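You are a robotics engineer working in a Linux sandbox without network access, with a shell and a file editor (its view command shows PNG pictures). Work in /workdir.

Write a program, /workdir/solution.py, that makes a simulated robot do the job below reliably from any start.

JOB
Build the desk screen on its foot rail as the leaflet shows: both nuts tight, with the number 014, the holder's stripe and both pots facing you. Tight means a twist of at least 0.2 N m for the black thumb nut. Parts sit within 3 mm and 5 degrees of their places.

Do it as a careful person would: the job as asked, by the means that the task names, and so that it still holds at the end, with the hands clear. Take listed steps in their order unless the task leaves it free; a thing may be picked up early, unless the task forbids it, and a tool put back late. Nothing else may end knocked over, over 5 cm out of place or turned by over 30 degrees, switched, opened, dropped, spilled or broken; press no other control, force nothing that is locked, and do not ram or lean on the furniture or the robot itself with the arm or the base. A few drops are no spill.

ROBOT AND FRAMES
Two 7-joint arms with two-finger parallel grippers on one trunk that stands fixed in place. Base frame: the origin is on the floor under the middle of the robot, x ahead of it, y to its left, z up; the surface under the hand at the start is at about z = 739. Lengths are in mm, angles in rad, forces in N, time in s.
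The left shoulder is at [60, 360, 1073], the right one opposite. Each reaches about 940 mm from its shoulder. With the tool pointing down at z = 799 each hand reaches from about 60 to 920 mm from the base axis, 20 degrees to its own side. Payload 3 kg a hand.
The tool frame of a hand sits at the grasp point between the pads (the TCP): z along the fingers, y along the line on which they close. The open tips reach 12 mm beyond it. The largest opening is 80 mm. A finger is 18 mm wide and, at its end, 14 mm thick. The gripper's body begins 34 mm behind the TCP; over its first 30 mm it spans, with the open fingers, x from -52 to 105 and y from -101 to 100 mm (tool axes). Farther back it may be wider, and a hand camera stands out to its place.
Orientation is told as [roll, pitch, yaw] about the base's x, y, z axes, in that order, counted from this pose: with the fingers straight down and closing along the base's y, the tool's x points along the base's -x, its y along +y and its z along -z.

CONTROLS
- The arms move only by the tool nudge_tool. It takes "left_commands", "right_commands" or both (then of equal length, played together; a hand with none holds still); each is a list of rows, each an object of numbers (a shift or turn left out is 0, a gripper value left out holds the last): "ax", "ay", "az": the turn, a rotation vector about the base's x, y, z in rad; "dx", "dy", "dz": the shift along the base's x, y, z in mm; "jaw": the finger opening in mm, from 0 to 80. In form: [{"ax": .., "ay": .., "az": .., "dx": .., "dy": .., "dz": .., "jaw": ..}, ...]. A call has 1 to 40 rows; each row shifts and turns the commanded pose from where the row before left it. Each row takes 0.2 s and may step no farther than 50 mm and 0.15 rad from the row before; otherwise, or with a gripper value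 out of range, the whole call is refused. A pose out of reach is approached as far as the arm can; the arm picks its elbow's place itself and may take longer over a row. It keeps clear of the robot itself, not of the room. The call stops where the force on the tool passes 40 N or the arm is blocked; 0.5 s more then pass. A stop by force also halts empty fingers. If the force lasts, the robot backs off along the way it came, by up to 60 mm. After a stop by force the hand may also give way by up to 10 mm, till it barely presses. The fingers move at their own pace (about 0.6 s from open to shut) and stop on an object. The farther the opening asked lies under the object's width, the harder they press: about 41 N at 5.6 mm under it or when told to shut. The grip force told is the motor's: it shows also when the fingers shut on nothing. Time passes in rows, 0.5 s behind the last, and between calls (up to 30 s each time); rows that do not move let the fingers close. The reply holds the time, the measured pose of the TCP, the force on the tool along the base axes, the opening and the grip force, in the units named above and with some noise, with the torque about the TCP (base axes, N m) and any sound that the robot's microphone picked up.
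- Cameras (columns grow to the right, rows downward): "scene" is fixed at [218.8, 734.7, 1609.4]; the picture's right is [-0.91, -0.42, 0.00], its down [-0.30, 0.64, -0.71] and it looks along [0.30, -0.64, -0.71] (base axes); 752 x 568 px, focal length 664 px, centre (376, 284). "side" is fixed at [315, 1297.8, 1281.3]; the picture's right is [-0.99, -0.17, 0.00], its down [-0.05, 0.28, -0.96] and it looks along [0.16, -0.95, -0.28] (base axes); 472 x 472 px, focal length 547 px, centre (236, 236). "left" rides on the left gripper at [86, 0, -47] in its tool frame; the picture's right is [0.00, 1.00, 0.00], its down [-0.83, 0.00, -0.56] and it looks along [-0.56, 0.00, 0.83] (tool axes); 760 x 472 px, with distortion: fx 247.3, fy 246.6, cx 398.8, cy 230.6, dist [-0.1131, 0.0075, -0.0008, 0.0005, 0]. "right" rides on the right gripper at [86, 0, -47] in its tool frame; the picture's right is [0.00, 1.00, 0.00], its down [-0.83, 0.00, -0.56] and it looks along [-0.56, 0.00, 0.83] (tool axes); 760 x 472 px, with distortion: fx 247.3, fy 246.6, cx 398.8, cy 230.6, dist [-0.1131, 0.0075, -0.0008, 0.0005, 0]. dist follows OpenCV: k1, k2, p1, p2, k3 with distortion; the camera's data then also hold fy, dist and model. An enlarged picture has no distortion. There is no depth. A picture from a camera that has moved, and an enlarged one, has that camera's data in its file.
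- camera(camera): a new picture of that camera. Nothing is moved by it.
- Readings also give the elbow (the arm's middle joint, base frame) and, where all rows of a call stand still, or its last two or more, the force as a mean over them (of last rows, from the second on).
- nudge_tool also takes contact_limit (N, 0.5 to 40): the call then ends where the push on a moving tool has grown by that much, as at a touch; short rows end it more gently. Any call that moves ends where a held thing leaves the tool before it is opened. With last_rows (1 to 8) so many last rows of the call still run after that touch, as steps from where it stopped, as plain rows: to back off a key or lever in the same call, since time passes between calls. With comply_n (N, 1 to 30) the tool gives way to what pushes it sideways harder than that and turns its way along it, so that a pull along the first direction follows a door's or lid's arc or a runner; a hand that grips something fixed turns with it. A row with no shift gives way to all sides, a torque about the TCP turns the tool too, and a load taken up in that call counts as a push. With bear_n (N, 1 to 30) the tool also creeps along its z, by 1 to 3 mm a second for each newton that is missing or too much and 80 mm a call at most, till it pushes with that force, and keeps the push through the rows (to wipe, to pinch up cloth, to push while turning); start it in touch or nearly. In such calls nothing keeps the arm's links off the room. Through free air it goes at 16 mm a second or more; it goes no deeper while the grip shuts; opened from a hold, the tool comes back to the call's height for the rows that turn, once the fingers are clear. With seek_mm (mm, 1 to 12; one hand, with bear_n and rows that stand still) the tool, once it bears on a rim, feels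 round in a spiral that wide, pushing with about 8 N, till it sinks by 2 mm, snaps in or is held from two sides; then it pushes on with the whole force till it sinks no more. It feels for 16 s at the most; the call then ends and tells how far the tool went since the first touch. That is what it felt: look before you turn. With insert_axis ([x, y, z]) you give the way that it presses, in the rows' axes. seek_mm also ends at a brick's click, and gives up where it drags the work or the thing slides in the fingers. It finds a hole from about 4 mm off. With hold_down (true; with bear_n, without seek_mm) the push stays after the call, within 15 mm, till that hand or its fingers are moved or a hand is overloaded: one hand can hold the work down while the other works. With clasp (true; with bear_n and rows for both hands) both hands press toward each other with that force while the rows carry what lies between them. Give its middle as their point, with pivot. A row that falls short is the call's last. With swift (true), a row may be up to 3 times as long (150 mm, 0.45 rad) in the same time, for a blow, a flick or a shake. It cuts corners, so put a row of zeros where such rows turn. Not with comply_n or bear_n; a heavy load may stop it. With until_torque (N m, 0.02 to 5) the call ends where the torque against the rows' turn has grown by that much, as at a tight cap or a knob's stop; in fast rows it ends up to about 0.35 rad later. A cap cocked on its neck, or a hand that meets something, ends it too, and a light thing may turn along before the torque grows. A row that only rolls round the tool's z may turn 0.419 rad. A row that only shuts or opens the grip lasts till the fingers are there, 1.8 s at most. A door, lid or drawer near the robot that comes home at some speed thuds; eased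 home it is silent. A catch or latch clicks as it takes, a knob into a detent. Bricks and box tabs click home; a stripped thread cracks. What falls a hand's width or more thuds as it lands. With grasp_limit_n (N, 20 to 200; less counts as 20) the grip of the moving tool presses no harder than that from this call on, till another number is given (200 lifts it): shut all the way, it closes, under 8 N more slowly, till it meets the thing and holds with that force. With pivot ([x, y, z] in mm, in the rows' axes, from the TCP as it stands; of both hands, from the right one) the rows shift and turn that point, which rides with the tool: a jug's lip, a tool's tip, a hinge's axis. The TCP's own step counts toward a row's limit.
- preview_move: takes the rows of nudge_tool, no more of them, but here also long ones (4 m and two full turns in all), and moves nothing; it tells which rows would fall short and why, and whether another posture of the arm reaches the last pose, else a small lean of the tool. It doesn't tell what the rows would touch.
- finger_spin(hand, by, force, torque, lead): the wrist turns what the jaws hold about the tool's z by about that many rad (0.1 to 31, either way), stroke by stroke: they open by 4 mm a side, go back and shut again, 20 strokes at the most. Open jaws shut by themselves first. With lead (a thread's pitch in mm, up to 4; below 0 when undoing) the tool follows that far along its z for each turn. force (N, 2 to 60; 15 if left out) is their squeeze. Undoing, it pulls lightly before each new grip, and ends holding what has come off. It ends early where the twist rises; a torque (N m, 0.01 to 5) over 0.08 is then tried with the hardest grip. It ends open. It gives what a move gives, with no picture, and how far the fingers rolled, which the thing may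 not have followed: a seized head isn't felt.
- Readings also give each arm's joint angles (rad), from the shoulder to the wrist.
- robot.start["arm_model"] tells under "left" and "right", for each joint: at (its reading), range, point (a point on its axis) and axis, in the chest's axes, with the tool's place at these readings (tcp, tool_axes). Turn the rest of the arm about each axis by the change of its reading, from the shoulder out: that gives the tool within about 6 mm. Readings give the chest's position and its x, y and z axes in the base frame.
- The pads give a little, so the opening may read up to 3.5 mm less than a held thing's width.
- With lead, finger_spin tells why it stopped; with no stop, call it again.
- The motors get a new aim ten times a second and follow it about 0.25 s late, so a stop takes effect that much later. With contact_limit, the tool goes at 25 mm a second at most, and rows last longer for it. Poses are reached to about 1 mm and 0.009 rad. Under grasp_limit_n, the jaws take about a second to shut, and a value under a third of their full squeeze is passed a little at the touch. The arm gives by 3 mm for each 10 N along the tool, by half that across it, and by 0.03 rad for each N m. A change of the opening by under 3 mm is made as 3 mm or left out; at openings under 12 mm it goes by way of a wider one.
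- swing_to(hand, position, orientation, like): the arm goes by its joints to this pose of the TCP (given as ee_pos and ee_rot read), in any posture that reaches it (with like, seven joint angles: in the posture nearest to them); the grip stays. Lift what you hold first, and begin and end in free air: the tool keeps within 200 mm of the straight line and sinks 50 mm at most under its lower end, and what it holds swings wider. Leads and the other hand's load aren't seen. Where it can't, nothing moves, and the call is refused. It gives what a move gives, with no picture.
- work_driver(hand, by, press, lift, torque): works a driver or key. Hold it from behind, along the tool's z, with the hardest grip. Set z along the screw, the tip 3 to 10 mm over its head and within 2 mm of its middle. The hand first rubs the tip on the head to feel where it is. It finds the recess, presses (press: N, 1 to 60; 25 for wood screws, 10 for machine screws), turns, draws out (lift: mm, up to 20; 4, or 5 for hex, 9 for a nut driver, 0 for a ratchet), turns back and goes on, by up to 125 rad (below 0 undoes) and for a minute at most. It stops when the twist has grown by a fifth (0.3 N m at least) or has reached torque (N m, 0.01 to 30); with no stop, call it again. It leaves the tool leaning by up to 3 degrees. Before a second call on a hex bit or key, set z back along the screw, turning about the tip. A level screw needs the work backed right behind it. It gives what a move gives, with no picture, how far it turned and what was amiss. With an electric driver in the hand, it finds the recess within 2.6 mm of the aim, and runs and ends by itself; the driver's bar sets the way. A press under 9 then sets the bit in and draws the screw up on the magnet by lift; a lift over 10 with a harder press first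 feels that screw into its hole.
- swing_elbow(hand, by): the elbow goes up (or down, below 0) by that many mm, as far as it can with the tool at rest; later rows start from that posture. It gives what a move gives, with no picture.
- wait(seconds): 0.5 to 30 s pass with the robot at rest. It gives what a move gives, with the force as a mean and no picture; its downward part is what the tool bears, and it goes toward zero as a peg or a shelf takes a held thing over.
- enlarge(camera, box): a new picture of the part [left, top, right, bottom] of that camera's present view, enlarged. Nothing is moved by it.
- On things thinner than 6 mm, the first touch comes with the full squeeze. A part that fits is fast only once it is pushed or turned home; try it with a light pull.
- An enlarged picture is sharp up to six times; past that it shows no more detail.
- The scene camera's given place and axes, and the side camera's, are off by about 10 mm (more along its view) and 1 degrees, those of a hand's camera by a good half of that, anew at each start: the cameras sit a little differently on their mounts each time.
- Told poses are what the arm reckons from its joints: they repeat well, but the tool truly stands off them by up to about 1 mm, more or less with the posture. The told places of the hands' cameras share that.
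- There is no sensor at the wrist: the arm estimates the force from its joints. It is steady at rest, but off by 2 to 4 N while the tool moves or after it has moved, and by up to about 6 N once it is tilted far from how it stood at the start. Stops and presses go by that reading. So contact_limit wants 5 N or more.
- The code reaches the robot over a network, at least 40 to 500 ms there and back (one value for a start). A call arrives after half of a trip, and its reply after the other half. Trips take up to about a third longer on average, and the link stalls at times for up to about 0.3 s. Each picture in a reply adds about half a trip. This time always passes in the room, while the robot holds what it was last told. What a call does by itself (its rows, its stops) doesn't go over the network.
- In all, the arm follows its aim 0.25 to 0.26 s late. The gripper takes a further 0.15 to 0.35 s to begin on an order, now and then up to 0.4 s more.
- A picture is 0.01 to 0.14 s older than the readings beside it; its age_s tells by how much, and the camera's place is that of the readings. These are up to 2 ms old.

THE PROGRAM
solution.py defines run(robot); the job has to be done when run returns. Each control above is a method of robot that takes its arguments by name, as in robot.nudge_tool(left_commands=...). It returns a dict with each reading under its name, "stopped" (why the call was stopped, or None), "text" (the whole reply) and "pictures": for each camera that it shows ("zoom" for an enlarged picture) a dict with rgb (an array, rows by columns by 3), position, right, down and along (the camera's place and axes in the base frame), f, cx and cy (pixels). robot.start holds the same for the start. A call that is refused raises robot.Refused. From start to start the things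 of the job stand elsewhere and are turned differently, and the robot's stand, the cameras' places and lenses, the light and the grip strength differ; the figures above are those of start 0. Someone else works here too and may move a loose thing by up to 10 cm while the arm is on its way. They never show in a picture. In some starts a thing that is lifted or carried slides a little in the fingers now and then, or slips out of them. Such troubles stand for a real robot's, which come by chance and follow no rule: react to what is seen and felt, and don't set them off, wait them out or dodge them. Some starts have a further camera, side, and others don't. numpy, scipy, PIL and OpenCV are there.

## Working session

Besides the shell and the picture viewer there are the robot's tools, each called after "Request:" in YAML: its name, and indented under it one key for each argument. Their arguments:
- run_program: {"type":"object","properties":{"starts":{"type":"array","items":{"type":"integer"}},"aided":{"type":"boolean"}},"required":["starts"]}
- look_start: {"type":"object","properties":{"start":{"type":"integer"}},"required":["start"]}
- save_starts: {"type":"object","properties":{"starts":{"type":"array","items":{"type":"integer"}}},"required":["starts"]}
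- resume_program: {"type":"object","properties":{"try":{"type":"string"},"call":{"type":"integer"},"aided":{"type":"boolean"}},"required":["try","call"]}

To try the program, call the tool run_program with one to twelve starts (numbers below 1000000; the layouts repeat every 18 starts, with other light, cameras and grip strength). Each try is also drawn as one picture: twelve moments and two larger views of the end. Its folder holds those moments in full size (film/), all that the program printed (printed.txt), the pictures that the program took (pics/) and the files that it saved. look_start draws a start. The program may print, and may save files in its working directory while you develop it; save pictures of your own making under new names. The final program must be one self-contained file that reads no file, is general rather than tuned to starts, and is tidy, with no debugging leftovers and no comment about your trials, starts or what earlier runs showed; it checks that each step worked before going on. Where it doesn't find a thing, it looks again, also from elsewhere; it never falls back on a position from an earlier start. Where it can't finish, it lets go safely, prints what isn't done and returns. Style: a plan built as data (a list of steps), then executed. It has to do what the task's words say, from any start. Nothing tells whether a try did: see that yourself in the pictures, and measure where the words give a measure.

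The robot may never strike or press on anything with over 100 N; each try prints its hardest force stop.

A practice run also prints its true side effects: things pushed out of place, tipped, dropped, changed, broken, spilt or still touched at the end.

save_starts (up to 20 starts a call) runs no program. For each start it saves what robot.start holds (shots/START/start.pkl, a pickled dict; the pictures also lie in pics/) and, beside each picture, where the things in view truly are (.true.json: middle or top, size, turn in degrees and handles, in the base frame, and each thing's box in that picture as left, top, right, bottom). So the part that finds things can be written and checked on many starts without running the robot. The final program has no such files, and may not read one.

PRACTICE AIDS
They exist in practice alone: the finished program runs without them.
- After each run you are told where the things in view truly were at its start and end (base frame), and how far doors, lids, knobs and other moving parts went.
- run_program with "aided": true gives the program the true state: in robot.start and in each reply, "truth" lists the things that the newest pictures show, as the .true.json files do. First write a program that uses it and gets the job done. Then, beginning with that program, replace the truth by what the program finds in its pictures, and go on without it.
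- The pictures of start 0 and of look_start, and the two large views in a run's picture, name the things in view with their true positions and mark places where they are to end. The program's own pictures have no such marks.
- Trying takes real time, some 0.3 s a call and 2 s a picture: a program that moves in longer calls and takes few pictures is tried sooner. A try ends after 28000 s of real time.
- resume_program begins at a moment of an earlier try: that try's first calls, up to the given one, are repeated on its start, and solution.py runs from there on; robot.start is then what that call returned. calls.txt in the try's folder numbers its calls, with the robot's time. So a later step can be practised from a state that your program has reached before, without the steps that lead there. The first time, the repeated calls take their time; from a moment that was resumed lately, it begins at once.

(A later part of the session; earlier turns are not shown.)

```bash
cd /workdir; cat dev/src/70_skills*
```

```text
# ---------------------------------------------------------------- looking, carrying and fitting

SURVEY_HEIGHT = 1160.0
STATIONS = [((480, 60, 0), (480, -480, 0)), ((480, 270, 0), (480, -270, 0)), ((480, 480, 0), (480, -60, 0)),
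            ((640, 500, -90), (620, -30, 90)), ((750, 330, -90), (750, -330, 90)), ((660, 260, -90), (660, -260, 90)),
            ((620, 30, -90), (640, -500, 90))]  # x, y and yaw of the left and the right hand
PECKS = [0.7 * k ** 0.5 * turn(2.4 * k * Z) @ X for k in range(14)]  # where a part is tried, round its seat
NUT_PITCH, NUT_TORQUE = 1.0, 0.3


class Trouble(Exception):
    """A move or a check has failed."""


class Builder:
    def __init__(self, robot):
        self.robot, self.hands = robot, [Hand(robot, name) for name in ("left", "right")]
        self.world, self.surveys = World(), 0
        self.planner = Planner(self.world, self.hands)
        self.pecks = {step: itertools.cycle(PECKS) for step in PLAN}
        self.slack = []  # the nuts that haven't come tight

    def other(self, hand):
        return self.hands[hand is self.hands[0]]

    # ---- moving

    @staticmethod
    def check_hold(hand):
        part = hand.load
        if part and hand.width < 1.5:
            hand.load = part.pose = None
            raise Trouble(f"the {part.kind} has slipped out of the fingers")

    def check_move(self, hand):
        self.check_hold(hand)
        if hand.stopped:
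            raise Trouble(f"the {hand.name} arm stopped: {hand.stopped}")

    def go(self, hand, *path, **options):
        """A move that should meet nothing."""
        hand.move(*path, **options)
        self.check_move(hand)

    def set_out(self, hand, goal, jaw):
        """Takes the hand out into free air. Gives the rest of a way to the goal from its posture there, or None."""
        if self.planner.cornered(hand):
            hand.move(hand.entry, stride=5, contact_limit=10)
        for _ in range(3):
            way = self.planner.way(hand, goal, jaw)
            if way is None:
                break
            (stage, joints), *rest = way
            if apart(hand.aim, stage)[0] > 1:
                self.go(hand, stage, stride=35)
            if np.abs(hand.joints - joints).max() < 0.4:
                return rest

    def travel(self, hand, goal, jaw=None):
        """Goes to the goal round all that is known. False if there is no way."""
        jaw = None if hand.load else jaw or OPEN
        with self.planner.attempt(hand, goal):
            way = self.set_out(hand, goal, jaw)
            if way is None:
                return False
            if jaw and abs(jaw - hand.jaw) > 1:
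                hand.set_jaw(jaw)
            for stage, joints in way:
                hand.swing(stage, joints)
                self.check_move(hand)
            self.go(hand, goal, goal, stride=35)
        return True

    def reach(self, hand, goal, jaw=None):
        if not self.other(hand).load:
            self.park(self.other(hand))
        if not self.travel(hand, goal, jaw):
            raise Trouble(f"the {hand.name} hand finds no free way")

    def park(self, hand):
        if apart(hand.aim, hand.parking)[0] > 10 and not self.travel(hand, hand.parking):
            raise Trouble(f"the {hand.name} hand finds no way to stand clear")

    def bring(self, hand, goal, **options):
        """Moves what the hand holds straight to the goal. False if it was stopped."""
        arrived = hand.move(goal @ inverse(hand.load.pose) @ hand.aim, **{"swing": 0.05, **options})
        self.check_hold(hand)
        return arrived

    # ---- looking

    def survey(self):
        """Looks the table over with both hands' cameras, each time from other places."""
        if self.world.foot:
            for hand in self.hands:
                self.park(hand)
        elif not self.surveys:
            move_together({hand: pose((*hand.pose[:2, 3], SURVEY_HEIGHT), DOWN) for hand in self.hands})
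        views, shift = [], self.planner.random.uniform((-60, -50, -20), (20, 50, 20)) * (self.surveys > 0)
        for station in STATIONS:
            move_together({hand: pose(shift + (x, y, SURVEY_HEIGHT), pointing(np.radians(yaw)))
                           for hand, (x, y, yaw) in zip(self.hands, station)})
            for hand in self.hands:
                hand.calibrate()
                views.append(hand.snap([185, 35, 615, 302]))
        move_together({hand: hand.parking for hand in self.hands})
        self.surveys += 1
        self.world.take_stock(views)
        for hand, view in zip(self.hands, views[-2:]):
            hand.mount = inverse(view.tool) @ view.camera

    def search(self):
        """Surveys the table till all parts are found, three times at the most."""
        for _ in range(3):
            self.survey()
            if sum(part.kind in KIT for part in self.world.known) == len(KIT):
                break

    def watch(self, hand, subject, count=2):
        """Close views of the subject from different sides."""
        views = []
        for _ in range(count):
            if any(self.travel(hand, tool) for tool in self.planner.viewpoints(hand, subject, views)[:3]):
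                views.append(hand.look(subject.points))
                views[-1].screens = Boxes.join([views[-1].screens, self.other(hand).gripper])
        return views

    def align(self, views, seat, joint):
        """Shifts the views so that they show the seat where that is known to be."""
        leeway = (1.5, 1.5, 1.2, 0.003, 0.003, 0.7 / seat.shape.hull.half[0, 0])
        for view in views:
            fit = fit_pose(seat.shape, seat.pose, [view], 3.5, leeway, self.world.screens(seat))
            view.shift((joint - apply(fit.pose @ inverse(seat.pose), joint)) * (fit.merit > 0.3))

    def align_on_stud(self, views, joint):
        """Shifts the views on, to the stud, which has some play in the top rail."""
        posts = [part for part in self.world.known if part.kind == "post"]
        post = min(posts, key=lambda part: np.linalg.norm(part.middle - joint))
        stud = shape_of("stud", self.world.size)
        for view in views:
            fit = fit_pose(stud, post.pose, [view], 2.5, (1.5, 1.5, 0.3, 1e-4, 1e-4, 1e-4))
            view.shift((post.pose - fit.pose)[:3, 3] * (fit.support > 0.3))

    def meetings(self, part, step):
        """The points where the part meets its seats, each with that seat."""
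        seats = [other for other in self.world.known if other.fixed and other.kind == step.seat]
        return [(min(seats, key=lambda seat: np.linalg.norm(seat.middle - joint)), joint)
                for joint in apply(part.pose, self.world.size * np.array(step.joints))]

    def inspect(self, part, step=None):
        """Makes sure from near by where and how a part lies; with a step, how it sits on that step's seat."""
        world = self.world
        tiles = [other for other in world.parts if other is not part and {part.kind, other.kind} <= set(TILES)]
        kin, twins = [part] + [tile for tile in tiles if not tile.fixed], [tile for tile in tiles if tile.fixed]
        for _ in range(len(kin) + 1):
            hand = min(self.hands, key=lambda hand: np.linalg.norm(hand.chain.shoulder - part.middle)
                       + 0.3 * np.linalg.norm(hand.pose[:3, 3] - part.middle))
            self.park(self.other(hand))
            screens = world.screens(part)
            views = self.watch(hand, Subject([part], part.middle, np.inf, screens))
            if not views:
                return
            if step:
                self.align(views, *self.meetings(part, step)[0])
            finder = Finder(Survey(views, world.table, world.greys))
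            fits = {other: finder.study(other, part.pose, screens, twins) for other in kin}
            trust = 1.3 if step else 1.05
            seen = max(kin, key=lambda other: fits[other].evidence * (trust if other is part else 1))
            fit = fits[seen]
            if fit.merit < 0.3:
                break
            part.pose, seen.pose = seen.pose, fit.pose
            if part.pose is None:
                break
            if seen is part:
                return
        part.pose = None
        raise Trouble(f"the {part.kind} isn't where it was")

    def glance(self, hand, below=0.0):
        """A view by that hand's own camera of the held part, and of what is up to that far below it."""
        edges = hand.load.shape.edges[:, :3]
        points = apply(hand.load.pose, edges[np.linalg.norm(apply(inverse(hand.grasp), edges)[:, :2], axis=1) < 70])
        return hand.look(np.concatenate([points, points - below * Z]), 15)

    def find_held(self, hand, views, expected):
        """Fits the held part, which can only have slid or turned between the pads."""
        part = hand.load
        for slide, swing in ((4, 0.05), (15, 0.2), (50, 0.4)):
            leeway = leeway_about(expected, hand.pose[:3, 1], slide, 2.4, swing, 0.006)
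            fit = search_pose(part.shape, expected, views, leeway, self.world.screens(part), hand.grasp[:3, 3])
            if fit.merit > 0.55:
                break
        return fit

    def sight(self, hand, step=None):
        """Finds with both hands' cameras how the held part stands to its seat. Gives how far off it was."""
        part, helper, views = hand.load, self.other(hand), []
        meetings = self.meetings(part, step) if step else [(part, part.middle)]
        meetings.sort(key=lambda item: hand.side * item[1][1])
        for count, (seat, joint) in zip((2, 1), meetings):
            others = [other.opaque for other in self.world.known if other not in (part, seat)]
            screens = Boxes.join([hand.boxes, *others])
            new = self.watch(helper, Subject([part, seat], joint, 85, screens), count)
            new += [self.glance(hand, 2 * HOVER)] if len(meetings) == 1 else []
            if step:
                self.align(new, seat, joint)
            if step and part.kind == "nut":
                self.align_on_stud(new, joint)
            views += new
        fit = self.find_held(hand, views, part.pose)
        if fit.merit < 0.25:
            raise Trouble(f"the held {part.kind} can't be made out")
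        corners = part.shape.hull.corners()[0]
        off = np.linalg.norm(apply(fit.pose, corners) - apply(part.pose, corners), axis=1).max()
        part.pose, hand.grasp = fit.pose, inverse(fit.pose) @ hand.pose
        return off

    def hangs_back(self, hand, step, before):
        """How far the held part's joints have been pushed up in the fingers since the glance before."""
        joints, heights = self.world.size * np.array(step.joints), []
        for view in (before, self.glance(hand)):
            fit = self.find_held(hand, [view], view.tool @ inverse(hand.grasp))
            heights.append(apply(fit.pose, joints)[:, 2] - apply(view.tool @ inverse(hand.grasp), joints)[:, 2])
        return (heights[1] - heights[0]).max()

    # ---- taking and leaving

    def opening(self, part, tool, width):
        """The widest opening up to 12 mm a side that keeps the fingers off the other things."""
        openings = np.minimum(width + np.array([24, 18, 13, 8]), OPEN)
        boxes = hands_at(np.array([tool] * len(openings)), openings, BACK)
        gaps = boxes.gaps(self.world.obstacles([part])[1:], 4.0).reshape(len(openings), -1).min(1)
        return openings[np.argmax(gaps > gaps.max() - 0.5)]

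    def take(self, hand, part, number):
        """Shuts the hand on the part, by the grip of that number."""
        grips = self.planner.grips(part)
        grip, width = grips.tools[number], grips.widths[number]
        self.reach(hand, part.pose @ grip @ pose(-BACK * Z), self.opening(part, part.pose @ grip, width))
        edges = part.shape.edges[:, :3]
        view = hand.look(apply(part.pose, edges[np.linalg.norm(edges - grip[:3, 3], axis=1) < 60]))
        leeway = leeway_about(part.pose, Z, 3, 0.5, 0.02, 0.003)
        fit = search_pose(part.shape, part.pose, [view], leeway, self.world.screens(part))
        if fit.support < 0.35:
            raise Trouble(f"the {part.kind} isn't under the hand")
        part.pose = fit.pose
        self.go(hand, part.pose @ grip @ pose(-(BACK - 8) * Z))
        self.go(hand, part.pose @ grip @ pose(-5 * Z), stride=5, contact_limit=10)
        flat = np.ptp(part.boxes.corners()[..., 2]) < 9  # then the fingertips feel for what it lies on
        if not hand.move(shifted(part.pose @ grip, -4 * flat * Z), stride=1.5, contact_limit=7):
            self.go(hand, shifted(hand.aim, 0.6 * Z))
        hand.set_jaw(0, grasp_limit_n=30 if part.kind in POTS else 200)
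        if not max(width - 5.8, 1.5) < hand.width < width + 2.5:
            raise Trouble(f"the fingers have missed the {part.kind}")
        miss = inverse(part.pose @ grip) @ hand.pose
        hand.load, hand.grip = part, number
        hand.grasp = grip @ pose(miss[:3, 3] * (1, 0, 1), turn(rotvec(miss[:3, :3]) * Y))

    def pick(self, carry):
        self.take(carry.hand, carry.part, carry.grip)
        self.go(carry.hand, *[shifted(carry.hand.aim, rise * Z) for rise in (2, 5, 9, 14, 20, 30, BACK)])

    def release(self, hand):
        """Opens the fingers and draws them back."""
        part, hand.load = hand.load, None
        hand.set_jaw(self.opening(part, hand.pose, hand.width))
        self.go(hand, hand.aim @ pose(-BACK * Z), stride=12)

    def set_down(self, carry):
        hand, part = carry.hand, carry.part
        self.reach(hand, shifted(carry.goal, BACK * Z) @ hand.grasp)
        if tippy(part.shape, carry.rest):
            self.sight(hand)
        if self.bring(hand, shifted(carry.goal, 8 * Z), stride=5, contact_limit=8):
            self.bring(hand, shifted(carry.goal, -4 * Z), stride=1.5, contact_limit=6)
        self.release(hand)
        part.pose = carry.rest

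    def hand_over(self, carry):
        self.reach(carry.hand, carry.goal @ carry.hand.grasp)
        self.sight(carry.hand)
        self.take(self.other(carry.hand), carry.part, carry.next_grip)
        self.release(carry.hand)

    def drag(self, part):
        """Draws a part that can't be gripped into the open, under the fingertips."""
        hand, tool, shift = self.planner.drag(part)
        if hand is None:
            raise Trouble(f"there is no way to move the {part.kind}")
        with self.planner.attempt(hand, tool):
            self.reach(hand, shifted(tool, BACK * Z), jaw=2)
            self.go(hand, shifted(tool, 8 * Z), stride=5, contact_limit=10)
            hand.move(shifted(tool, -6 * Z), stride=1.5, contact_limit=6)
            self.go(hand, shifted(hand.aim, -1.5 * Z), shifted(hand.aim, shift - 2 * Z), stride=5)
            self.go(hand, shifted(hand.aim, BACK * Z), stride=12)
        part.pose = shifted(part.pose, shift)
        self.search()

    def slide_in(self, hand, step, goal):
        """Lowers the held part into its seat by feel. False if it is held up."""
        part, depth = hand.load, step.depth * self.world.size

        def height():
            return part.pose[2, 3] - goal[2, 3]
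        before = self.glance(hand)
        for ahead, up, stride in ((step.ahead, 8, 5), (0, 5, 3), (0, -7, 2)):
            if not self.bring(hand, goal @ pose((0, -ahead, depth + up)), stride=stride, contact_limit=7):
                break
        if height() > depth - 2.5 or part.kind != "nut" and self.hangs_back(hand, step, before) > 3.5:
            return False
        if part.kind == "nut":
            return True
        if height() < 9 or self.bring(hand, shifted(goal, 6 * Z), stride=5, contact_limit=12):
            self.bring(hand, shifted(goal, -3 * Z), stride=2, contact_limit=10)
        return -5 < height() < 3

    def seat(self, carry, step):
        hand, part = carry.hand, carry.part
        over = carry.goal @ pose((0, -step.ahead, step.depth * self.world.size + HOVER))
        self.reach(hand, over @ hand.grasp)
        for peck in itertools.islice(self.pecks[step], 7):
            for _ in range(3):
                off = self.sight(hand, step)
                self.bring(hand, over, stride=8)
                self.check_move(hand)
                if off < 6:
                    break
            self.park(self.other(hand))
            if self.slide_in(hand, step, carry.goal @ pose(peck)):
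                break
            self.go(hand, shifted(hand.aim, (over[2, 3] - part.pose[2, 3]) * Z), stride=8)
            self.bring(hand, over, stride=8)
        else:
            raise Trouble(f"the {part.kind} doesn't go in")
        self.pecks[step] = itertools.cycle(PECKS)
        if part.kind == "nut":
            self.screw(hand, step, carry.goal)
        self.release(hand)
        part.pose, part.fixed = carry.goal, True
        if part.kind in MARKED or part.kind in POTS:
            self.confirm(part, step)

    def confirm(self, part, step):
        """Looks whether a part that merely rests in its seat is there, the right way round. If not, it is loose."""
        part.fixed = False
        self.inspect(part, step)
        if self.planner.in_place(part, step):
            part.pose, part.fixed = self.planner.place_of(step), True

    def look_in_seat(self, step):
        """Looks up on the screen for a small part that isn't on the table."""
        missing = [part for part in self.world.parts if part.kind == step.kind and part.pose is None]
        if not missing or step.kind in LONG:
            raise Trouble(f"no {step.kind} is in sight")
        missing[0].pose = self.planner.place_of(step)
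        self.inspect(missing[0], step)

    # ---- the nuts

    def nut_height(self, hand, nut, step, goal):
        """How far over its place the hand's camera sees the nut on its stud."""
        nut.pose = shifted(goal, 3 * Z)
        view = hand.look(apply(nut.pose, nut.shape.edges[:, :3]))
        self.align([view], *self.meetings(nut, step)[0])
        leeway = np.array([0.7, 0.7, 4, 0.01, 0.01, 0.01])
        fit = search_pose(nut.shape, nut.pose, [view], leeway, self.world.screens(nut))
        nut.pose = fit.pose if fit.support > 0.3 else None
        if nut.pose is None:
            raise Trouble("the nut has come off its stud")
        return fit.pose[2, 3] - goal[2, 3]

    def twist(self, hand):
        """Turns what is between the fingers on with the hardest grip, till they slide round it."""
        self.go(hand, hand.aim @ pose(R=turn(-0.7 * Z)))
        hand.set_jaw(0, grasp_limit_n=200)
        hand.move(hand.aim @ pose(R=turn(0.7 * Z)), swing=0.04)

    def screw(self, hand, step, goal):
        """Runs the held nut down its stud, tightens it and makes sure that it withstands the torque."""
        nut, hand.load = hand.load, None
        home = np.r_[hand.pose[:2, 3], (goal @ self.planner.grips(nut).tools[hand.grip])[2, 3] + 1]
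        hand.use("finger_spin", by=2.5, lead=NUT_PITCH, force=35)
        snug = False
        for _ in range(9):
            height = self.nut_height(hand, nut, step, goal)
            self.go(hand, pose(home + max(height, 0 if snug else 3.5) * Z, hand.aim[:3, :3]), stride=3)
            seated = snug and height < 3
            if seated:
                self.twist(hand)
            hand.use("finger_spin", by=31, lead=NUT_PITCH, torque=NUT_TORQUE, force=35)
            snug = bool(hand.stopped)
            if seated and snug:
                break
        else:
            self.slack.append(step.name)
        hand.load = nut

    # ---- the steps

    def carry_out(self, carry, step):
        tool = self.planner.grips(carry.part).tools[carry.grip]
        if not carry.hand.load:
            with self.planner.attempt(carry.hand, carry.part.pose @ tool):
                self.pick(carry)
        with self.planner.attempt(carry.hand, carry.goal @ tool):
            if carry.seats:
                self.seat(carry, step)
            elif carry.next_grip is None:
                self.set_down(carry)
            else:
                self.hand_over(carry)

    def advance(self, part, step, aside=False, depth=0):
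        """Takes the part one carry further, or else clears away what keeps it from that."""
        if not any(hand.load for hand in self.hands):
            if self.planner.in_place(part, step, 2.0) and not aside:
                self.confirm(part, step)
            else:
                self.inspect(part)
        if part.fixed:
            return
        carry = self.planner.route(part, step, aside)
        if carry:
            return self.carry_out(carry, step)
        if any(hand.load for hand in self.hands):
            raise Trouble(f"there is nowhere to put the {part.kind}")
        blocker = self.planner.blocker(part, step) if depth < 3 else None
        if blocker is None:
            return self.drag(part)
        self.advance(blocker, LAST_STEP[blocker.kind], True, depth + 1)

    def next_move(self, step, tidy):
        """One move toward the end of the step. With tidy, it first moves away what the step would shut in."""
        world, planner = self.world, self.planner
        for hand in self.hands:
            if hand.load:
                own = hand.load.kind == step.kind
                return self.advance(hand.load, step if own else LAST_STEP[hand.load.kind], not own)
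        if not any(part.kind == step.kind for part in world.loose):
            return self.look_in_seat(step)
        part = min((part for part in world.loose if part.kind == step.kind),
                   key=lambda part: min(50, (planner.rate_pick(part) + planner.rate_seat(part, step)).min())
                   + min(50, planner.rate_pick(part).min()))
        for other in world.loose:
            if tidy and other is not part and planner.shut_in(other, step):
                return self.advance(other, LAST_STEP[other.kind], True)
        self.advance(part, step)

    def part_of(self, step):
        """The part that the step has built in, if it is done."""
        return next((part for part in self.world.known if part.fixed and self.planner.in_place(part, step)), None)

    def recover(self):
        """Frees the empty hands, and looks the table over if both are empty."""
        for hand in self.hands:
            if not hand.load and hand.jaw == 0:
                self.release(hand)
        if not any(hand.load for hand in self.hands):
            self.search()

    def perform(self, step):
        """Works at the step till it is done. False if it gives up."""
        troubles, upset = 0, False
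        for _ in range(30):
            if self.part_of(step) or troubles > 8:
                break
            try:
                if upset:
                    self.recover()
                upset = False
                self.next_move(step, tidy=troubles < 4)
            except (Trouble, self.robot.Refused) as trouble:
                print(f"{step.name}: {trouble}")
                troubles, upset = troubles + 1, True
        return self.part_of(step) is not None

    def review(self):
        """Looks the finished screen over for parts that later moves have knocked off. True if all is in place."""
        for step in PLAN:
            if step.kind in MARKED or step.kind in POTS:
                with suppress(Trouble):
                    self.confirm(self.part_of(step), step)
                if not self.part_of(step):
                    return False
        return True

    def stand_clear(self):
        """Sets down what the hands still hold and takes them out of the way."""
        for hand in sorted(self.hands, key=lambda hand: hand.load is None):
            with suppress(Trouble, self.robot.Refused):
                if hand.load:
                    self.advance(hand.load, LAST_STEP[hand.load.kind], True)
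            with suppress(Trouble, self.robot.Refused):
                if hand.load:
                    drop = lowest(hand.load.shape, hand.load.pose) - self.world.table + 3
                    hand.move(shifted(hand.aim, -drop * Z), stride=4, contact_limit=6)
                if hand.jaw == 0:
                    self.release(hand)
                self.park(hand)
```

```bash
cd /workdir; sed -n '/MOVE upper panel/,/study top rail/p' runs/034_start87/log.txt | cut -c1-220 | head -70; sed -n '535,546p' runs/034_start87/calls.txt | cut -c1-300; grep -n "sight off\|slide_in\|hangs_back\|CARRY\|PRINT" runs/034_start87/log.txt | head -50 | cut -c1-200
```

```text
[ 851 c449] MOVE upper panel real 1085 cpu 189
[ 876 c465]   study panel merit 0.70 [-0.7  1.7  0.   0.  -0.   2.8] low 8.3  o029
[ 876 c465] CARRY upper panel: panel from [546. 443. 797.] left w12.5 tilt 0>0 at [ 0.  0. 83.] cost 3.3 SEAT
[ 889 c472]    search merit 0.61 n 333 [-0.1  1.4 -0.1  3.7 -0.8 -1.6] 
[ 895 c476]   took w 12.5 F [-0.1  1.5  1.1] o030
[ 909 c483]    swing right dt 1.8 err 0.20
[ 927 c496]    search merit 0.53 n 543 [ 3.9  0.1  2.1 -0.3 -7.1 -4.1] 
[ 927 c496]    search merit 0.53 n 543 [ 3.9  0.1  2.1 -0.3 -7.1 -4.1] 
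[ 927 c496]    search merit 0.50 n 904 [  8.5  -1.2 -99.2  -5.3   6.7   1.6] 
[ 927 c496]   sight off 101.0  shifts [ 0.2 -0.8 -0.2] [-0.9  0.9 -1.6] [ 1.8 -1.7 -0.4] o031
[ 944 c497]    bring True [-0.6 -0.1 -0.6 -3.3  0.9  4.4] F [-1.9  1.3 -0.9] M [-200. -200.   60.]
[ 962 c511]    search merit 0.28 n 845 [  3.9   2.1  -2.   -8.8  -4.1 -14. ] 
[ 962 c511]    search merit 0.29 n 823 [ 28.4   1.1   0.2  -4.7   6.5 -12.5] 
[ 962 c511]    search merit 0.58 n 267 [ -0.2   3.5  93.3   0.7  14.5 -11.1] 
[ 962 c511]   sight off 96.4  shifts [ 0.4 -0.8 -0.2] [-1.3  0.9 -1.3] [ 0.6 -0.5 -0.2] o032
[ 980 c512]    bring True [0.7 0.8 0.3 7.5 1.5 2.5] F [0.2 2.1 0.3] M [-120.   30.   90.]
[1000 c527]    search merit 0.48 n 633 [ -8.   -0.7   7.    2.7 -61.1   0.8] 
[1000 c527]    search merit 0.47 n 635 [ -8.2  -0.7   7.    2.5 -60.4   0.3] 
[1000 c527]    search merit 0.42 n 957 [  28.9   -1.4 -100.9   -6.8   -1.5   -3.9] 
[1000 c527]   sight off 105.3  shifts [ 0.5 -1.  -0.1] [-1.   0.7 -1.5] [ 1.6 -1.7 -0.5] o033
[1022 c528]    bring True [-0.3  0.   0.5 -0.4 -0.  -3.4] F [-0.6  1.  -1.6] M [-130. -130.   60.]
[1032 c534]    bring True [-0.3  0.   0.4  0.6  0.  -3.4] F [-1.7  3.2  0.3] M [-430. -140.   30.]
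[1033 c535]    bring True [ 0.7 -0.  -0.2  0.6 -1.   5.6] F [-1.3  1.8 -0.9] M [-200. -120.   20.]
[1035 c536]    bring True [-0.3  0.4 -0.7 -0.4 -0.  -1.4] F [-1.  2.  0.] M [-210.  -70.   90.]
[1035 c537]    search merit 0.61 n 267 [  0.   -2.   -0.3  -4.6 -11.9   4. ] 
[1035 c537]    search merit 0.61 n 266 [ -0.   -2.    0.2  -5.8 -14.8   1.8] 
[1035 c537]   hangs_back 1.2 o034
[1040 c538]    bring True [-3.   0.   1.8  2.4 19.  -2.4] F [ 0.  -1.2  5.7] M [470. -40. -40.]
[1042 c539]    bring True [ 1.5 -0.5  0.4 -8.3 -4.1  2.4] F [-0.9 -0.6  3.5] M [ 400. -160.  -60.]
[1042 c539]   slide_in True [ 1.5 -0.5 -2.6 -8.3 -4.1  2.4]
[1045 c541]    stop nudge_tool left None F [-0.5  1.9  1.3] M [-220. -100.  -10.] w 36.5 heard: thud
[1045 c541] MOVE top rail real 1313 cpu 242
[1061 c550]   study top rail merit 0.24 [ 1.9  4.9 -0.   0.  -0.  17.1] low -0.0  o035
535 1033.2 s nudge_tool
536 1035.2 s nudge_tool
537 1035.4 s enlarge
538 1040.2 s nudge_tool
539 1042.1 s nudge_tool
540 1043.8 s nudge_tool
541 1045.3 s nudge_tool
542 1048.3 s nudge_tool
543 1049.8 s swing_to
544 1051.3 s swing_to
545 1053.4 s nudge_tool
546 1053.6 s enlarge
4:[  73 c36] CARRY left post: post from [ 723. -364.  854.] right w24.9 tilt 45>45 at [ -2.   0. 224.] cost 7.2 SEAT
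10:[ 108 c59]   sight off 0.5  shifts [ 0.5 -0.3 -0.9] [-2.2  0.6  1.4] [-0.  0.  0.] o003
17:[ 133 c69]   hangs_back -0.1 o004
20:[ 137 c71]   slide_in True [-0.8  0.5  0.8 -0.8  3.8 -4. ]
23:[ 155 c83] PRINT right post: the caddy isn't where it was
27:[ 236 c121] CARRY right post: post from [ 685. -270.  855.] right w24.9 tilt 0>0 at [  0.   0. 228.] cost 3.4 SEAT
32:[ 273 c144]   sight off 3.5  shifts [0.  0.4 0.5] [-3.1 -0.6  0.2] [ 0.  -0.1  0. ] o009
41:[ 298 c161]   hangs_back -0.5 o010
44:[ 306 c163]   slide_in True [ 0.5 -0.1  0.2  0.9 -2.6 -0.7]
47:[ 332 c178] CARRY pocket rail: pocket rail from [489. 110. 755.] right w12.4 tilt 0>0 at [ 0.  0. 23.] cost 8.0 to [ 631. -465.] up [0. 0. 1.]
55:[ 401 c215] CARRY lower panel: panel from [524. 513. 797.] left w12.5 tilt 0>0 at [ 0.  0. 83.] cost 3.3 SEAT
62:[ 449 c243]   sight off 8.2  shifts [-0.4 -1.7  0. ] [-1.2  0.5 -1.5] [ 1.5 -1.4 -0.8] o015
67:[ 487 c260]   sight off 2.1  shifts [-0.2 -1.3 -0.3] [-1.1  0.3 -1.6] [ 1.3 -1.6 -0.8] o016
74:[ 506 c270]   hangs_back 1.9 o017
77:[ 509 c271]   slide_in False [ -4.7   1.4 197.1   1.3 -14.1   2.1]
83:[ 534 c288]   sight off 135.4  shifts [-0.8 -1.6 -0.2] [-1.3  0.2 -1.5] [ 1.7 -1.8 -0.7] o018
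88:[ 584 c309]   sight off 98.1  shifts [ 0.  -1.  -0.2] [-1.2  0.2 -1.5] [ 1.  -1.7 -0.7] o019
93:[ 631 c330]   sight off 7.5  shifts [-0.5 -1.1 -0.2] [-1.2  0.2 -1.5] [ 1.7 -1.6 -0.8] o020
100:[ 654 c340]   hangs_back 3.2 o021
103:[ 657 c341]   slide_in False [  4.6  -0.4 195.6   9.9  10.   -6.5]
109:[ 688 c363]   sight off 42.7  shifts [-0.3 -1.  -0.3] [-0.8  0.2 -1.4] [ 1.5 -1.9 -0.6] o022
114:[ 722 c379]   sight off 2.2  shifts [-0.3 -1.1 -0.3] [-1.   0.2 -1.4] [ 1.4 -1.6 -0.7] o023
121:[ 742 c389]   hangs_back 0.2 o024
125:[ 754 c392]   slide_in True [-0.1  0.3  1.   2.7 -2.7 -0.1]
128:[ 789 c411] CARRY pocket rail: pocket rail from [ 632. -465.  755.] right w12.4 tilt 0>0 at [ 0.  0. 23.] cost 3.4 SEAT
133:[ 828 c436]   sight off 1.6  shifts [0.9 0.  1. ] [ 2.6 -1.5  0.7] [-0.6  0.8 -2.1] o027
140:[ 839 c445]   hangs_back 0.1 o028
143:[ 848 c447]   slide_in True [-0.1  0.9  1.3  0.1  0.6  5. ]
146:[ 876 c465] CARRY upper panel: panel from [546. 443. 797.] left w12.5 tilt 0>0 at [ 0.  0. 83.] cost 3.3 SEAT
153:[ 927 c496]   sight off 101.0  shifts [ 0.2 -0.8 -0.2] [-0.9  0.9 -1.6] [ 1.8 -1.7 -0.4] o031
158:[ 962 c511]   sight off 96.4  shifts [ 0.4 -0.8 -0.2] [-1.3  0.9 -1.3] [ 0.6 -0.5 -0.2] o032
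163:[1000 c527]   sight off 105.3  shifts [ 0.5 -1.  -0.1] [-1.   0.7 -1.5] [ 1.6 -1.7 -0.5] o033
170:[1035 c537]   hangs_back 1.2 o034
173:[1042 c539]   slide_in True [ 1.5 -0.5 -2.6 -8.3 -4.1  2.4]
177:[1061 c550] PRINT top rail: the top rail isn't where it was
182:[1181 c620] PRINT top rail: no top rail is in sight
187:[1306 c686] PRINT top rail: no top rail is in sight
192:[1441 c752] PRINT top rail: no top rail is in sight
197:[1568 c818] PRINT top rail: no top rail is in sight
202:[1693 c884] PRINT top rail: no top rail is in sight
207:[1816 c950] PRINT top rail: no top rail is in sight
212:[1945 c1020] PRINT top rail: no top rail is in sight
217:[2064 c1086] PRINT top rail: no top rail is in sight
218:[2064 c1086] PRINT Not done: top rail, left nut, right nut, holder, tile 0, tile 1, tile 4, caddy, cup
```

View /workdir/runs/034_start87/o033_sightpanel.jpg

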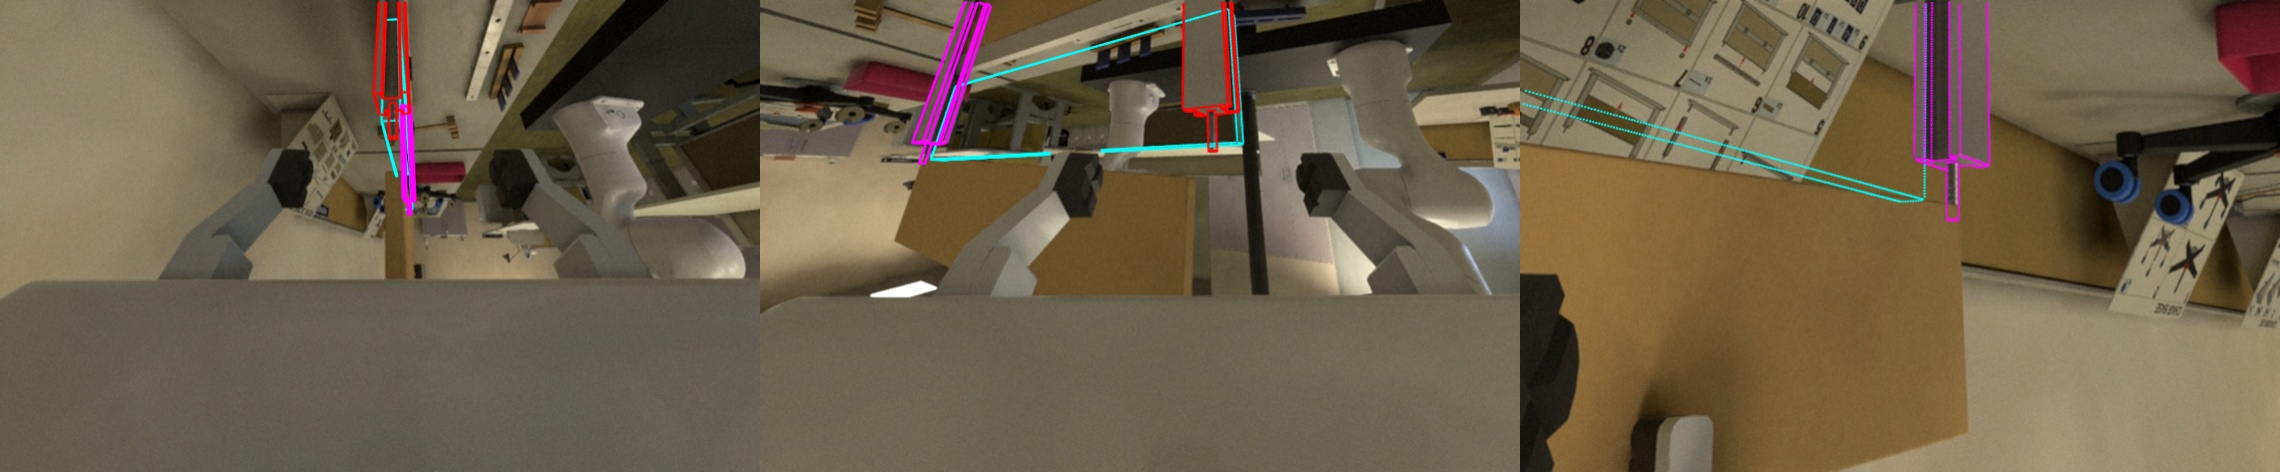

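View /workdir/runs/034_start87/o031_sightpanel.jpg

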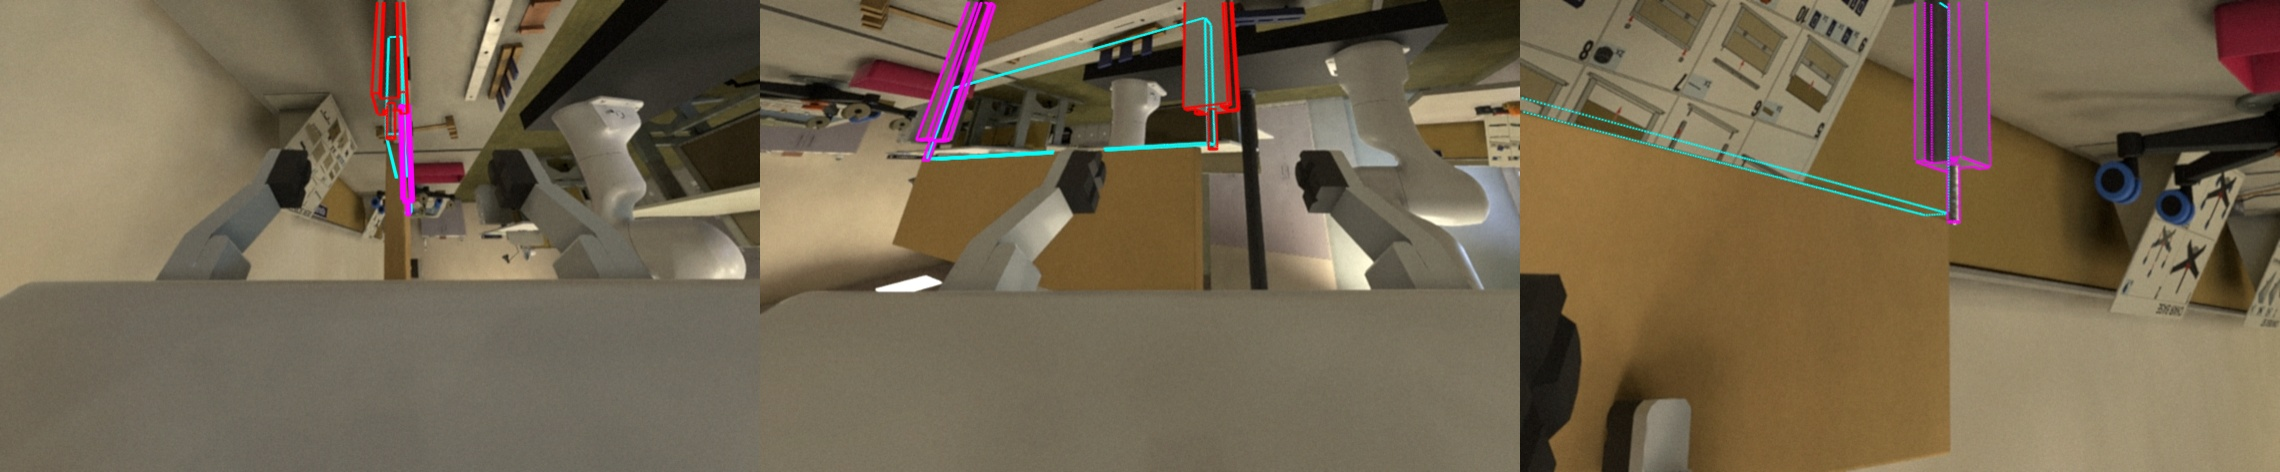

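```bash
cd /workdir; cat dev/src/30_fit*; cat dev/rp.py
```

```text
# ---------------------------------------------------------------- pictures and edge fitting

class View:
    """An undistorted picture with the pose of its camera (columns: right, down, along) in the base frame."""

    def __init__(self, picture, camera, tool=None, screens=None, hand=0):
        self.rgb = np.ascontiguousarray(picture["rgb"])
        self.smooth = cv2.GaussianBlur(self.rgb.astype(np.float32), (0, 0), 0.8)
        self.f, self.centre = picture["f"], np.array([picture["cx"], picture["cy"]]) - 0.5
        self.size = np.array(self.rgb.shape[1::-1])
        self.camera, self.tool, self.hand = camera, tool, hand
        self.screens = Boxes() if screens is None else screens

    @property
    def eye(self):
        return self.camera[:3, 3]

    def shift(self, step):
        self.camera, self.screens = shifted(self.camera, step), self.screens.at(pose(step))

    def project(self, points):
        """Pixels and depths of points in the base frame."""
        local = (points - self.eye) @ self.camera[:3, :3]
        depth = local[..., 2]
        return self.f * local[..., :2] / np.maximum(depth, 1)[..., None] + self.centre, depth

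    def rays(self, pixels):
        local = (pixels - self.centre) / self.f
        return unit(np.concatenate([local, np.ones_like(local[..., :1])], -1) @ self.camera[:3, :3].T)

    def shows(self, pixels, depth, margin=2):
        u, v, (width, height) = pixels[..., 0], pixels[..., 1], self.size - 1 - margin
        return (depth > 20) & (u > margin) & (u < width) & (v > margin) & (v < height)


class EdgeSearch:
    """The steps in a picture that lie across a shape's edges, out to some reach (mm) on both sides."""

    SPAN = 12

    def __init__(self, shape, T, view, reach, others):
        eye = apply(inverse(T), view.eye)
        pixels, depth = view.project(apply(T, shape.edges[:, :3]))
        inside = np.nonzero(view.shows(pixels, depth))[0]
        stride = max(1, round(3 * np.median(depth[inside]) / view.f), len(inside) // 900) if len(inside) else 1
        edges = shape.edges[inside[::stride]]
        points, blur, seen = shape.outline(eye, edges)
        points = apply(T, points)
        seen[seen] = ~Boxes.join([others, view.screens]).hide(view.eye, points[seen])
        self.points, self.blur, self.family = points[seen], blur[seen], edges[seen, 13].astype(int)
        along = edges[seen, 3:6] @ T[:3, :3].T
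        self.across = unit(np.cross(along, self.points - view.eye))
        pixels, _ = view.project(self.points)
        tangent = unit(view.project(self.points + 0.1 * along)[0] - pixels)
        normal = tangent[:, ::-1] * (1, -1)
        gain = ((view.project(self.points + 0.1 * self.across)[0] - pixels) * normal).sum(1) / 0.1
        self.pixel = 1 / np.abs(gain)
        self.offset = self.strength = np.zeros((0, 1))
        if len(pixels):
            self._find_steps(view, pixels, tangent, normal * np.sign(gain)[:, None], reach)

    def _find_steps(self, view, pixels, tangent, normal, reach):
        pitch = np.maximum(0.7, max(0.25, reach / (self.SPAN - 2)) / self.pixel)[:, None]
        places = np.arange(-self.SPAN, self.SPAN + 1) * pitch
        grid = pixels[:, None] + places[..., None] * normal[:, None]
        profile = sum(cv2.remap(view.smooth, (grid + k * tangent[:, None]).astype(np.float32), None,
                                cv2.INTER_LINEAR, borderMode=cv2.BORDER_REPLICATE) for k in (-2.4, -0.8, 0.8, 2.4)) / 4
        light = (profile[:, 2:] + profile[:, :-2]).mean(-1) / 2
        step = np.linalg.norm(profile[:, 2:] - profile[:, :-2], axis=-1) / (light + 25)
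        before, here, after = step[:, :-2], step[:, 1:-1], step[:, 2:]
        peak = (here >= before) & (here > after)
        fine = np.where(peak, 0.5 * (after - before) / (2 * here - before - after + 1e-9), 0)
        self.offset = (places[:, 2:-2] + fine * pitch) * self.pixel[:, None]
        strength = here ** 2 / (here ** 2 + 0.045 ** 2) * (0.6 + 0.4 * np.minimum(here / 0.3, 1))
        self.strength = np.where(peak, strength, 0)


def merged(searches):
    """One search with the samples of all."""
    for key in ("points", "family", "across", "blur", "pixel", "offset", "strength"):
        setattr(searches[0], key, np.concatenate([getattr(search, key) for search in searches]))
    return searches[0]


def edge_targets(search, moved, spread):
    """For samples moved by that much: how far they should go on, how surely, and how well they match."""
    variance = spread ** 2 + search.blur ** 2 + (0.6 * search.pixel) ** 2
    miss = search.offset - moved[:, None]
    like = search.strength * np.exp(-0.5 * miss ** 2 / variance[:, None])
    match = like.sum(1)
    return (like * miss).sum(1) / (match + 1e-9), match / (match + 0.12) / variance, np.minimum(match, 1)


@dataclass
class Fit:
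    pose: np.ndarray
    support: float = 0.0      # the share of the edges in sight that the pictures show, each family counting alike
    samples: int = 0
    evidence: float = 0.0     # how much of the pictures it explains beyond chance

    @property
    def merit(self):
        return self.support * self.samples / (self.samples + 25)

    def scaled(self, factor):
        return Fit(self.pose, self.support * factor, self.samples, self.evidence * factor)


def fit_pose(shape, T, views, reach, leeway=None, others=None, start=None):
    """Lays a shape's edges on those in the pictures, from the pose start (or T) on.

    leeway: how far it may shift (mm) and turn (rad) from T along and about its own axes.
    """
    leeway = np.array([30, 30, 30, 0.3, 0.3, 0.3] if leeway is None else leeway, float)
    stiffness = np.diag(1 / leeway ** 2)
    now, others = (T if start is None else start), (Boxes() if others is None else others)
    for last in (False, False, False, True):
        searches = [EdgeSearch(shape, now, view, reach, others) for view in views]
        searches = [s for s in searches if len(s.points)]
        if not searches:
            return Fit(now)
        found = merged(searches)
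        across = found.across @ now[:3, :3]
        slope = np.c_[across, np.cross(apply(inverse(now), found.points) - shape.middle, across)]
        gone = inverse(T) @ now
        gone = np.r_[apply(gone, shape.middle) - shape.middle, rotvec(gone[:3, :3])]
        change = np.zeros(6)
        for spread in np.geomspace(reach / 2, max(0.15, reach / 6), 10):
            miss, weight, match = edge_targets(found, slope @ change, spread)
            normal = (slope.T * weight) @ slope / 8 + stiffness
            change += np.linalg.solve(normal, slope.T @ (weight * miss) / 8 - stiffness @ (gone + change))
        now = now @ pose(shape.middle + change[:3], turn(change[3:])) @ pose(-shape.middle)
        if not last:
            reach = max(0.9, reach / 2.2, min(reach, np.abs(slope @ change).max()))
    match = edge_targets(found, slope @ change, 0.3)[2]
    kin = np.bincount(found.family)[found.family]
    return Fit(now, np.average(match, weights=1 / (kin + 40)), len(match), max(0, (match - 0.2) @ (kin + 10) ** -0.5))


def search_pose(shape, T, views, leeway, others, pivot=None):
    """As fit_pose, but it also tries from farther off in those directions that have much leeway."""
    def fit(start):
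        return fit_pose(shape, T, views, 3.0, leeway, others, start)

    pivot = shape.middle if pivot is None else pivot
    strides = np.r_[[4.5] * 3, [4.5 / max(30, np.linalg.norm(shape.hull.corners() - pivot, axis=-1).max())] * 3]
    hops = [k * strides * way for way, free in zip(np.eye(6), leeway / strides)
            for k in range(-24, 25) if 0 < abs(k) < 2 * free]
    best = fit(T)
    for _ in range(4):
        rivals = [fit(best.pose @ pose(pivot + hop[:3], turn(hop[3:])) @ pose(-pivot)) for hop in hops]
        rival = max(rivals, key=lambda found: found.evidence, default=best)
        if rival.evidence <= 1.08 * best.evidence:
            break
        best = rival
    return best


def adjust(views, parts, size):
    """Fits parts that lie flat on the table, the table's height, the kit's size and the tilt of each hand's camera
    to the views all at once. Moves the parts and the views; gives the size."""
    leeway = np.r_[10, 0.02, [0.003] * 6, [5, 5, 0.05] * len(parts)]
    gone = np.zeros(len(leeway))
    for reach in (5, 4, 3, 2):
        searches, slopes = [], []
        for k, part in enumerate(parts):
            others = Boxes.join(other.opaque for other in parts if other is not part)
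            for view in views:
                search = EdgeSearch(part.shape, part.pose, view, reach, others)
                if len(search.points):
                    across, lever = search.across, search.points - (*part.middle[:2], lowest(part.shape, part.pose))
                    slope = np.zeros((len(across), len(leeway)))
                    slope[:, :2] = np.c_[across[:, 2], (across * lever).sum(1)]
                    tilt = np.cross(across, search.points - view.tool[:3, 3]) @ view.tool[:3, :3]
                    slope[:, 2 + 3 * view.hand:][:, :3] = tilt
                    slope[:, 8 + 3 * k:][:, :3] = np.c_[across[:, :2], np.cross(lever, across)[:, 2]]
                    searches.append(search)
                    slopes.append(slope)
        found, slope, change = merged(searches), np.concatenate(slopes), np.zeros(len(leeway))
        for spread in np.geomspace(reach / 2, reach / 6, 8):
            miss, weight, _ = edge_targets(found, slope @ change, spread)
            change += np.linalg.solve((slope.T * weight) @ slope / 8 + np.diag(leeway ** -2),
                                      slope.T @ (weight * miss) / 8 - (gone + change) / leeway ** 2)
        gone, size = gone + change, size * (1 + change[1])
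        for part, (x, y, yaw) in zip(parts, change[8:].reshape(-1, 3)):
            T, level = pose(part.middle + (x, y, 0), turn(yaw * Z) @ part.pose[:3, :3]), lowest(part.shape, part.pose)
            part.shape = shape_of(part.kind, size)
            T = T @ pose(-part.shape.middle)
            part.pose = shifted(T, (level + change[0] - lowest(part.shape, T)) * Z)
        for view in views:
            view.camera = view.tool @ pose(R=turn(change[2 + 3 * view.hand:][:3])) @ inverse(view.tool) @ view.camera
    return size
"""replay helpers for saved runs"""
from lib import *
class _R:
    class Refused(Exception): pass
def builder(run,d,bare=None):
    r=_R(); r.start=pickle.load(open(f'/workdir/runs/{run}/first.pkl','rb')); b=Builder(r); w=b.world
    w.size,w.table,w.greys,w.leaflets=d['size'],d['table'],d['greys'],Boxes(*d['leaf'])
    if bare is not None: w.bare=np.unpackbits(bare)[:CELLS.prod()].reshape(CELLS)>0
    sh={}
    w.parts=[Part(k,sh.setdefault(k,None) or sh.__setitem__(k,shape_of(k,w.size)) or sh[k],T,m,f) for k,T,m,f in d['parts']]; w.foot=w.parts[0] if w.parts else None
    for h,(mount,T,load,grip,grasp,jaw,q,width) in zip(b.hands,d['hands']):
        h.pose=h.aim=T; h.mount,h.calibrated,h.grip,h.grasp,h.jaw,h.joints,h.width=mount,True,grip,grasp,jaw,q,width; h.load=None if load is None else w.parts[load]
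    return b
def state(run,call):
    return builder(run,*pickle.load(open(f'/workdir/runs/{run}/state{call}.pkl','rb')))
def shot(run,n):
    f=glob.glob(f'/workdir/runs/{run}/o{n:03d}*.pkl')[0] if isinstance(n,int) else n; d=pickle.load(open(f,'rb'))
    views=[View(dict(rgb=cv2.imdecode(v['rgb'],1),f=v['f'],cx=v['centre'][0]+.5,cy=v['centre'][1]+.5),v['camera'],v['tool'],Boxes(*v['screens']),v['hand']) for v in d['views']]
    return views,d
def crop(v,items,at,r=22,n=400,gain=None):
    c,d=v.project(np.array([at])); k=n/2/(r*v.f/d[0]); M=np.array([[k,0,n/2-k*c[0,0]],[0,k,n/2-k*c[0,1]]])
    im=cv2.warpAffine(v.rgb[...,::-1],M,(n,n),flags=cv2.INTER_CUBIC).astype(float); im=np.clip(255*(im/np.percentile(im,97))**0.6,0,255).astype(np.uint8).copy()
    for j,(sh,T) in enumerate(items):
        p,_,seen=sh.outline(apply(inverse(T),v.eye),sh.edges); px,_=v.project(apply(T,p[seen]))
        for u,w in px@M[:,:2].T+M[:,2]:
            if abs(u)<2000 and abs(w)<2000: cv2.circle(im,(int(u*16),int(w*16)),14,[(255,255,0),(0,255,0)][j%2],-1,cv2.LINE_AA,4)
    return im[::-1,::-1].copy()
```

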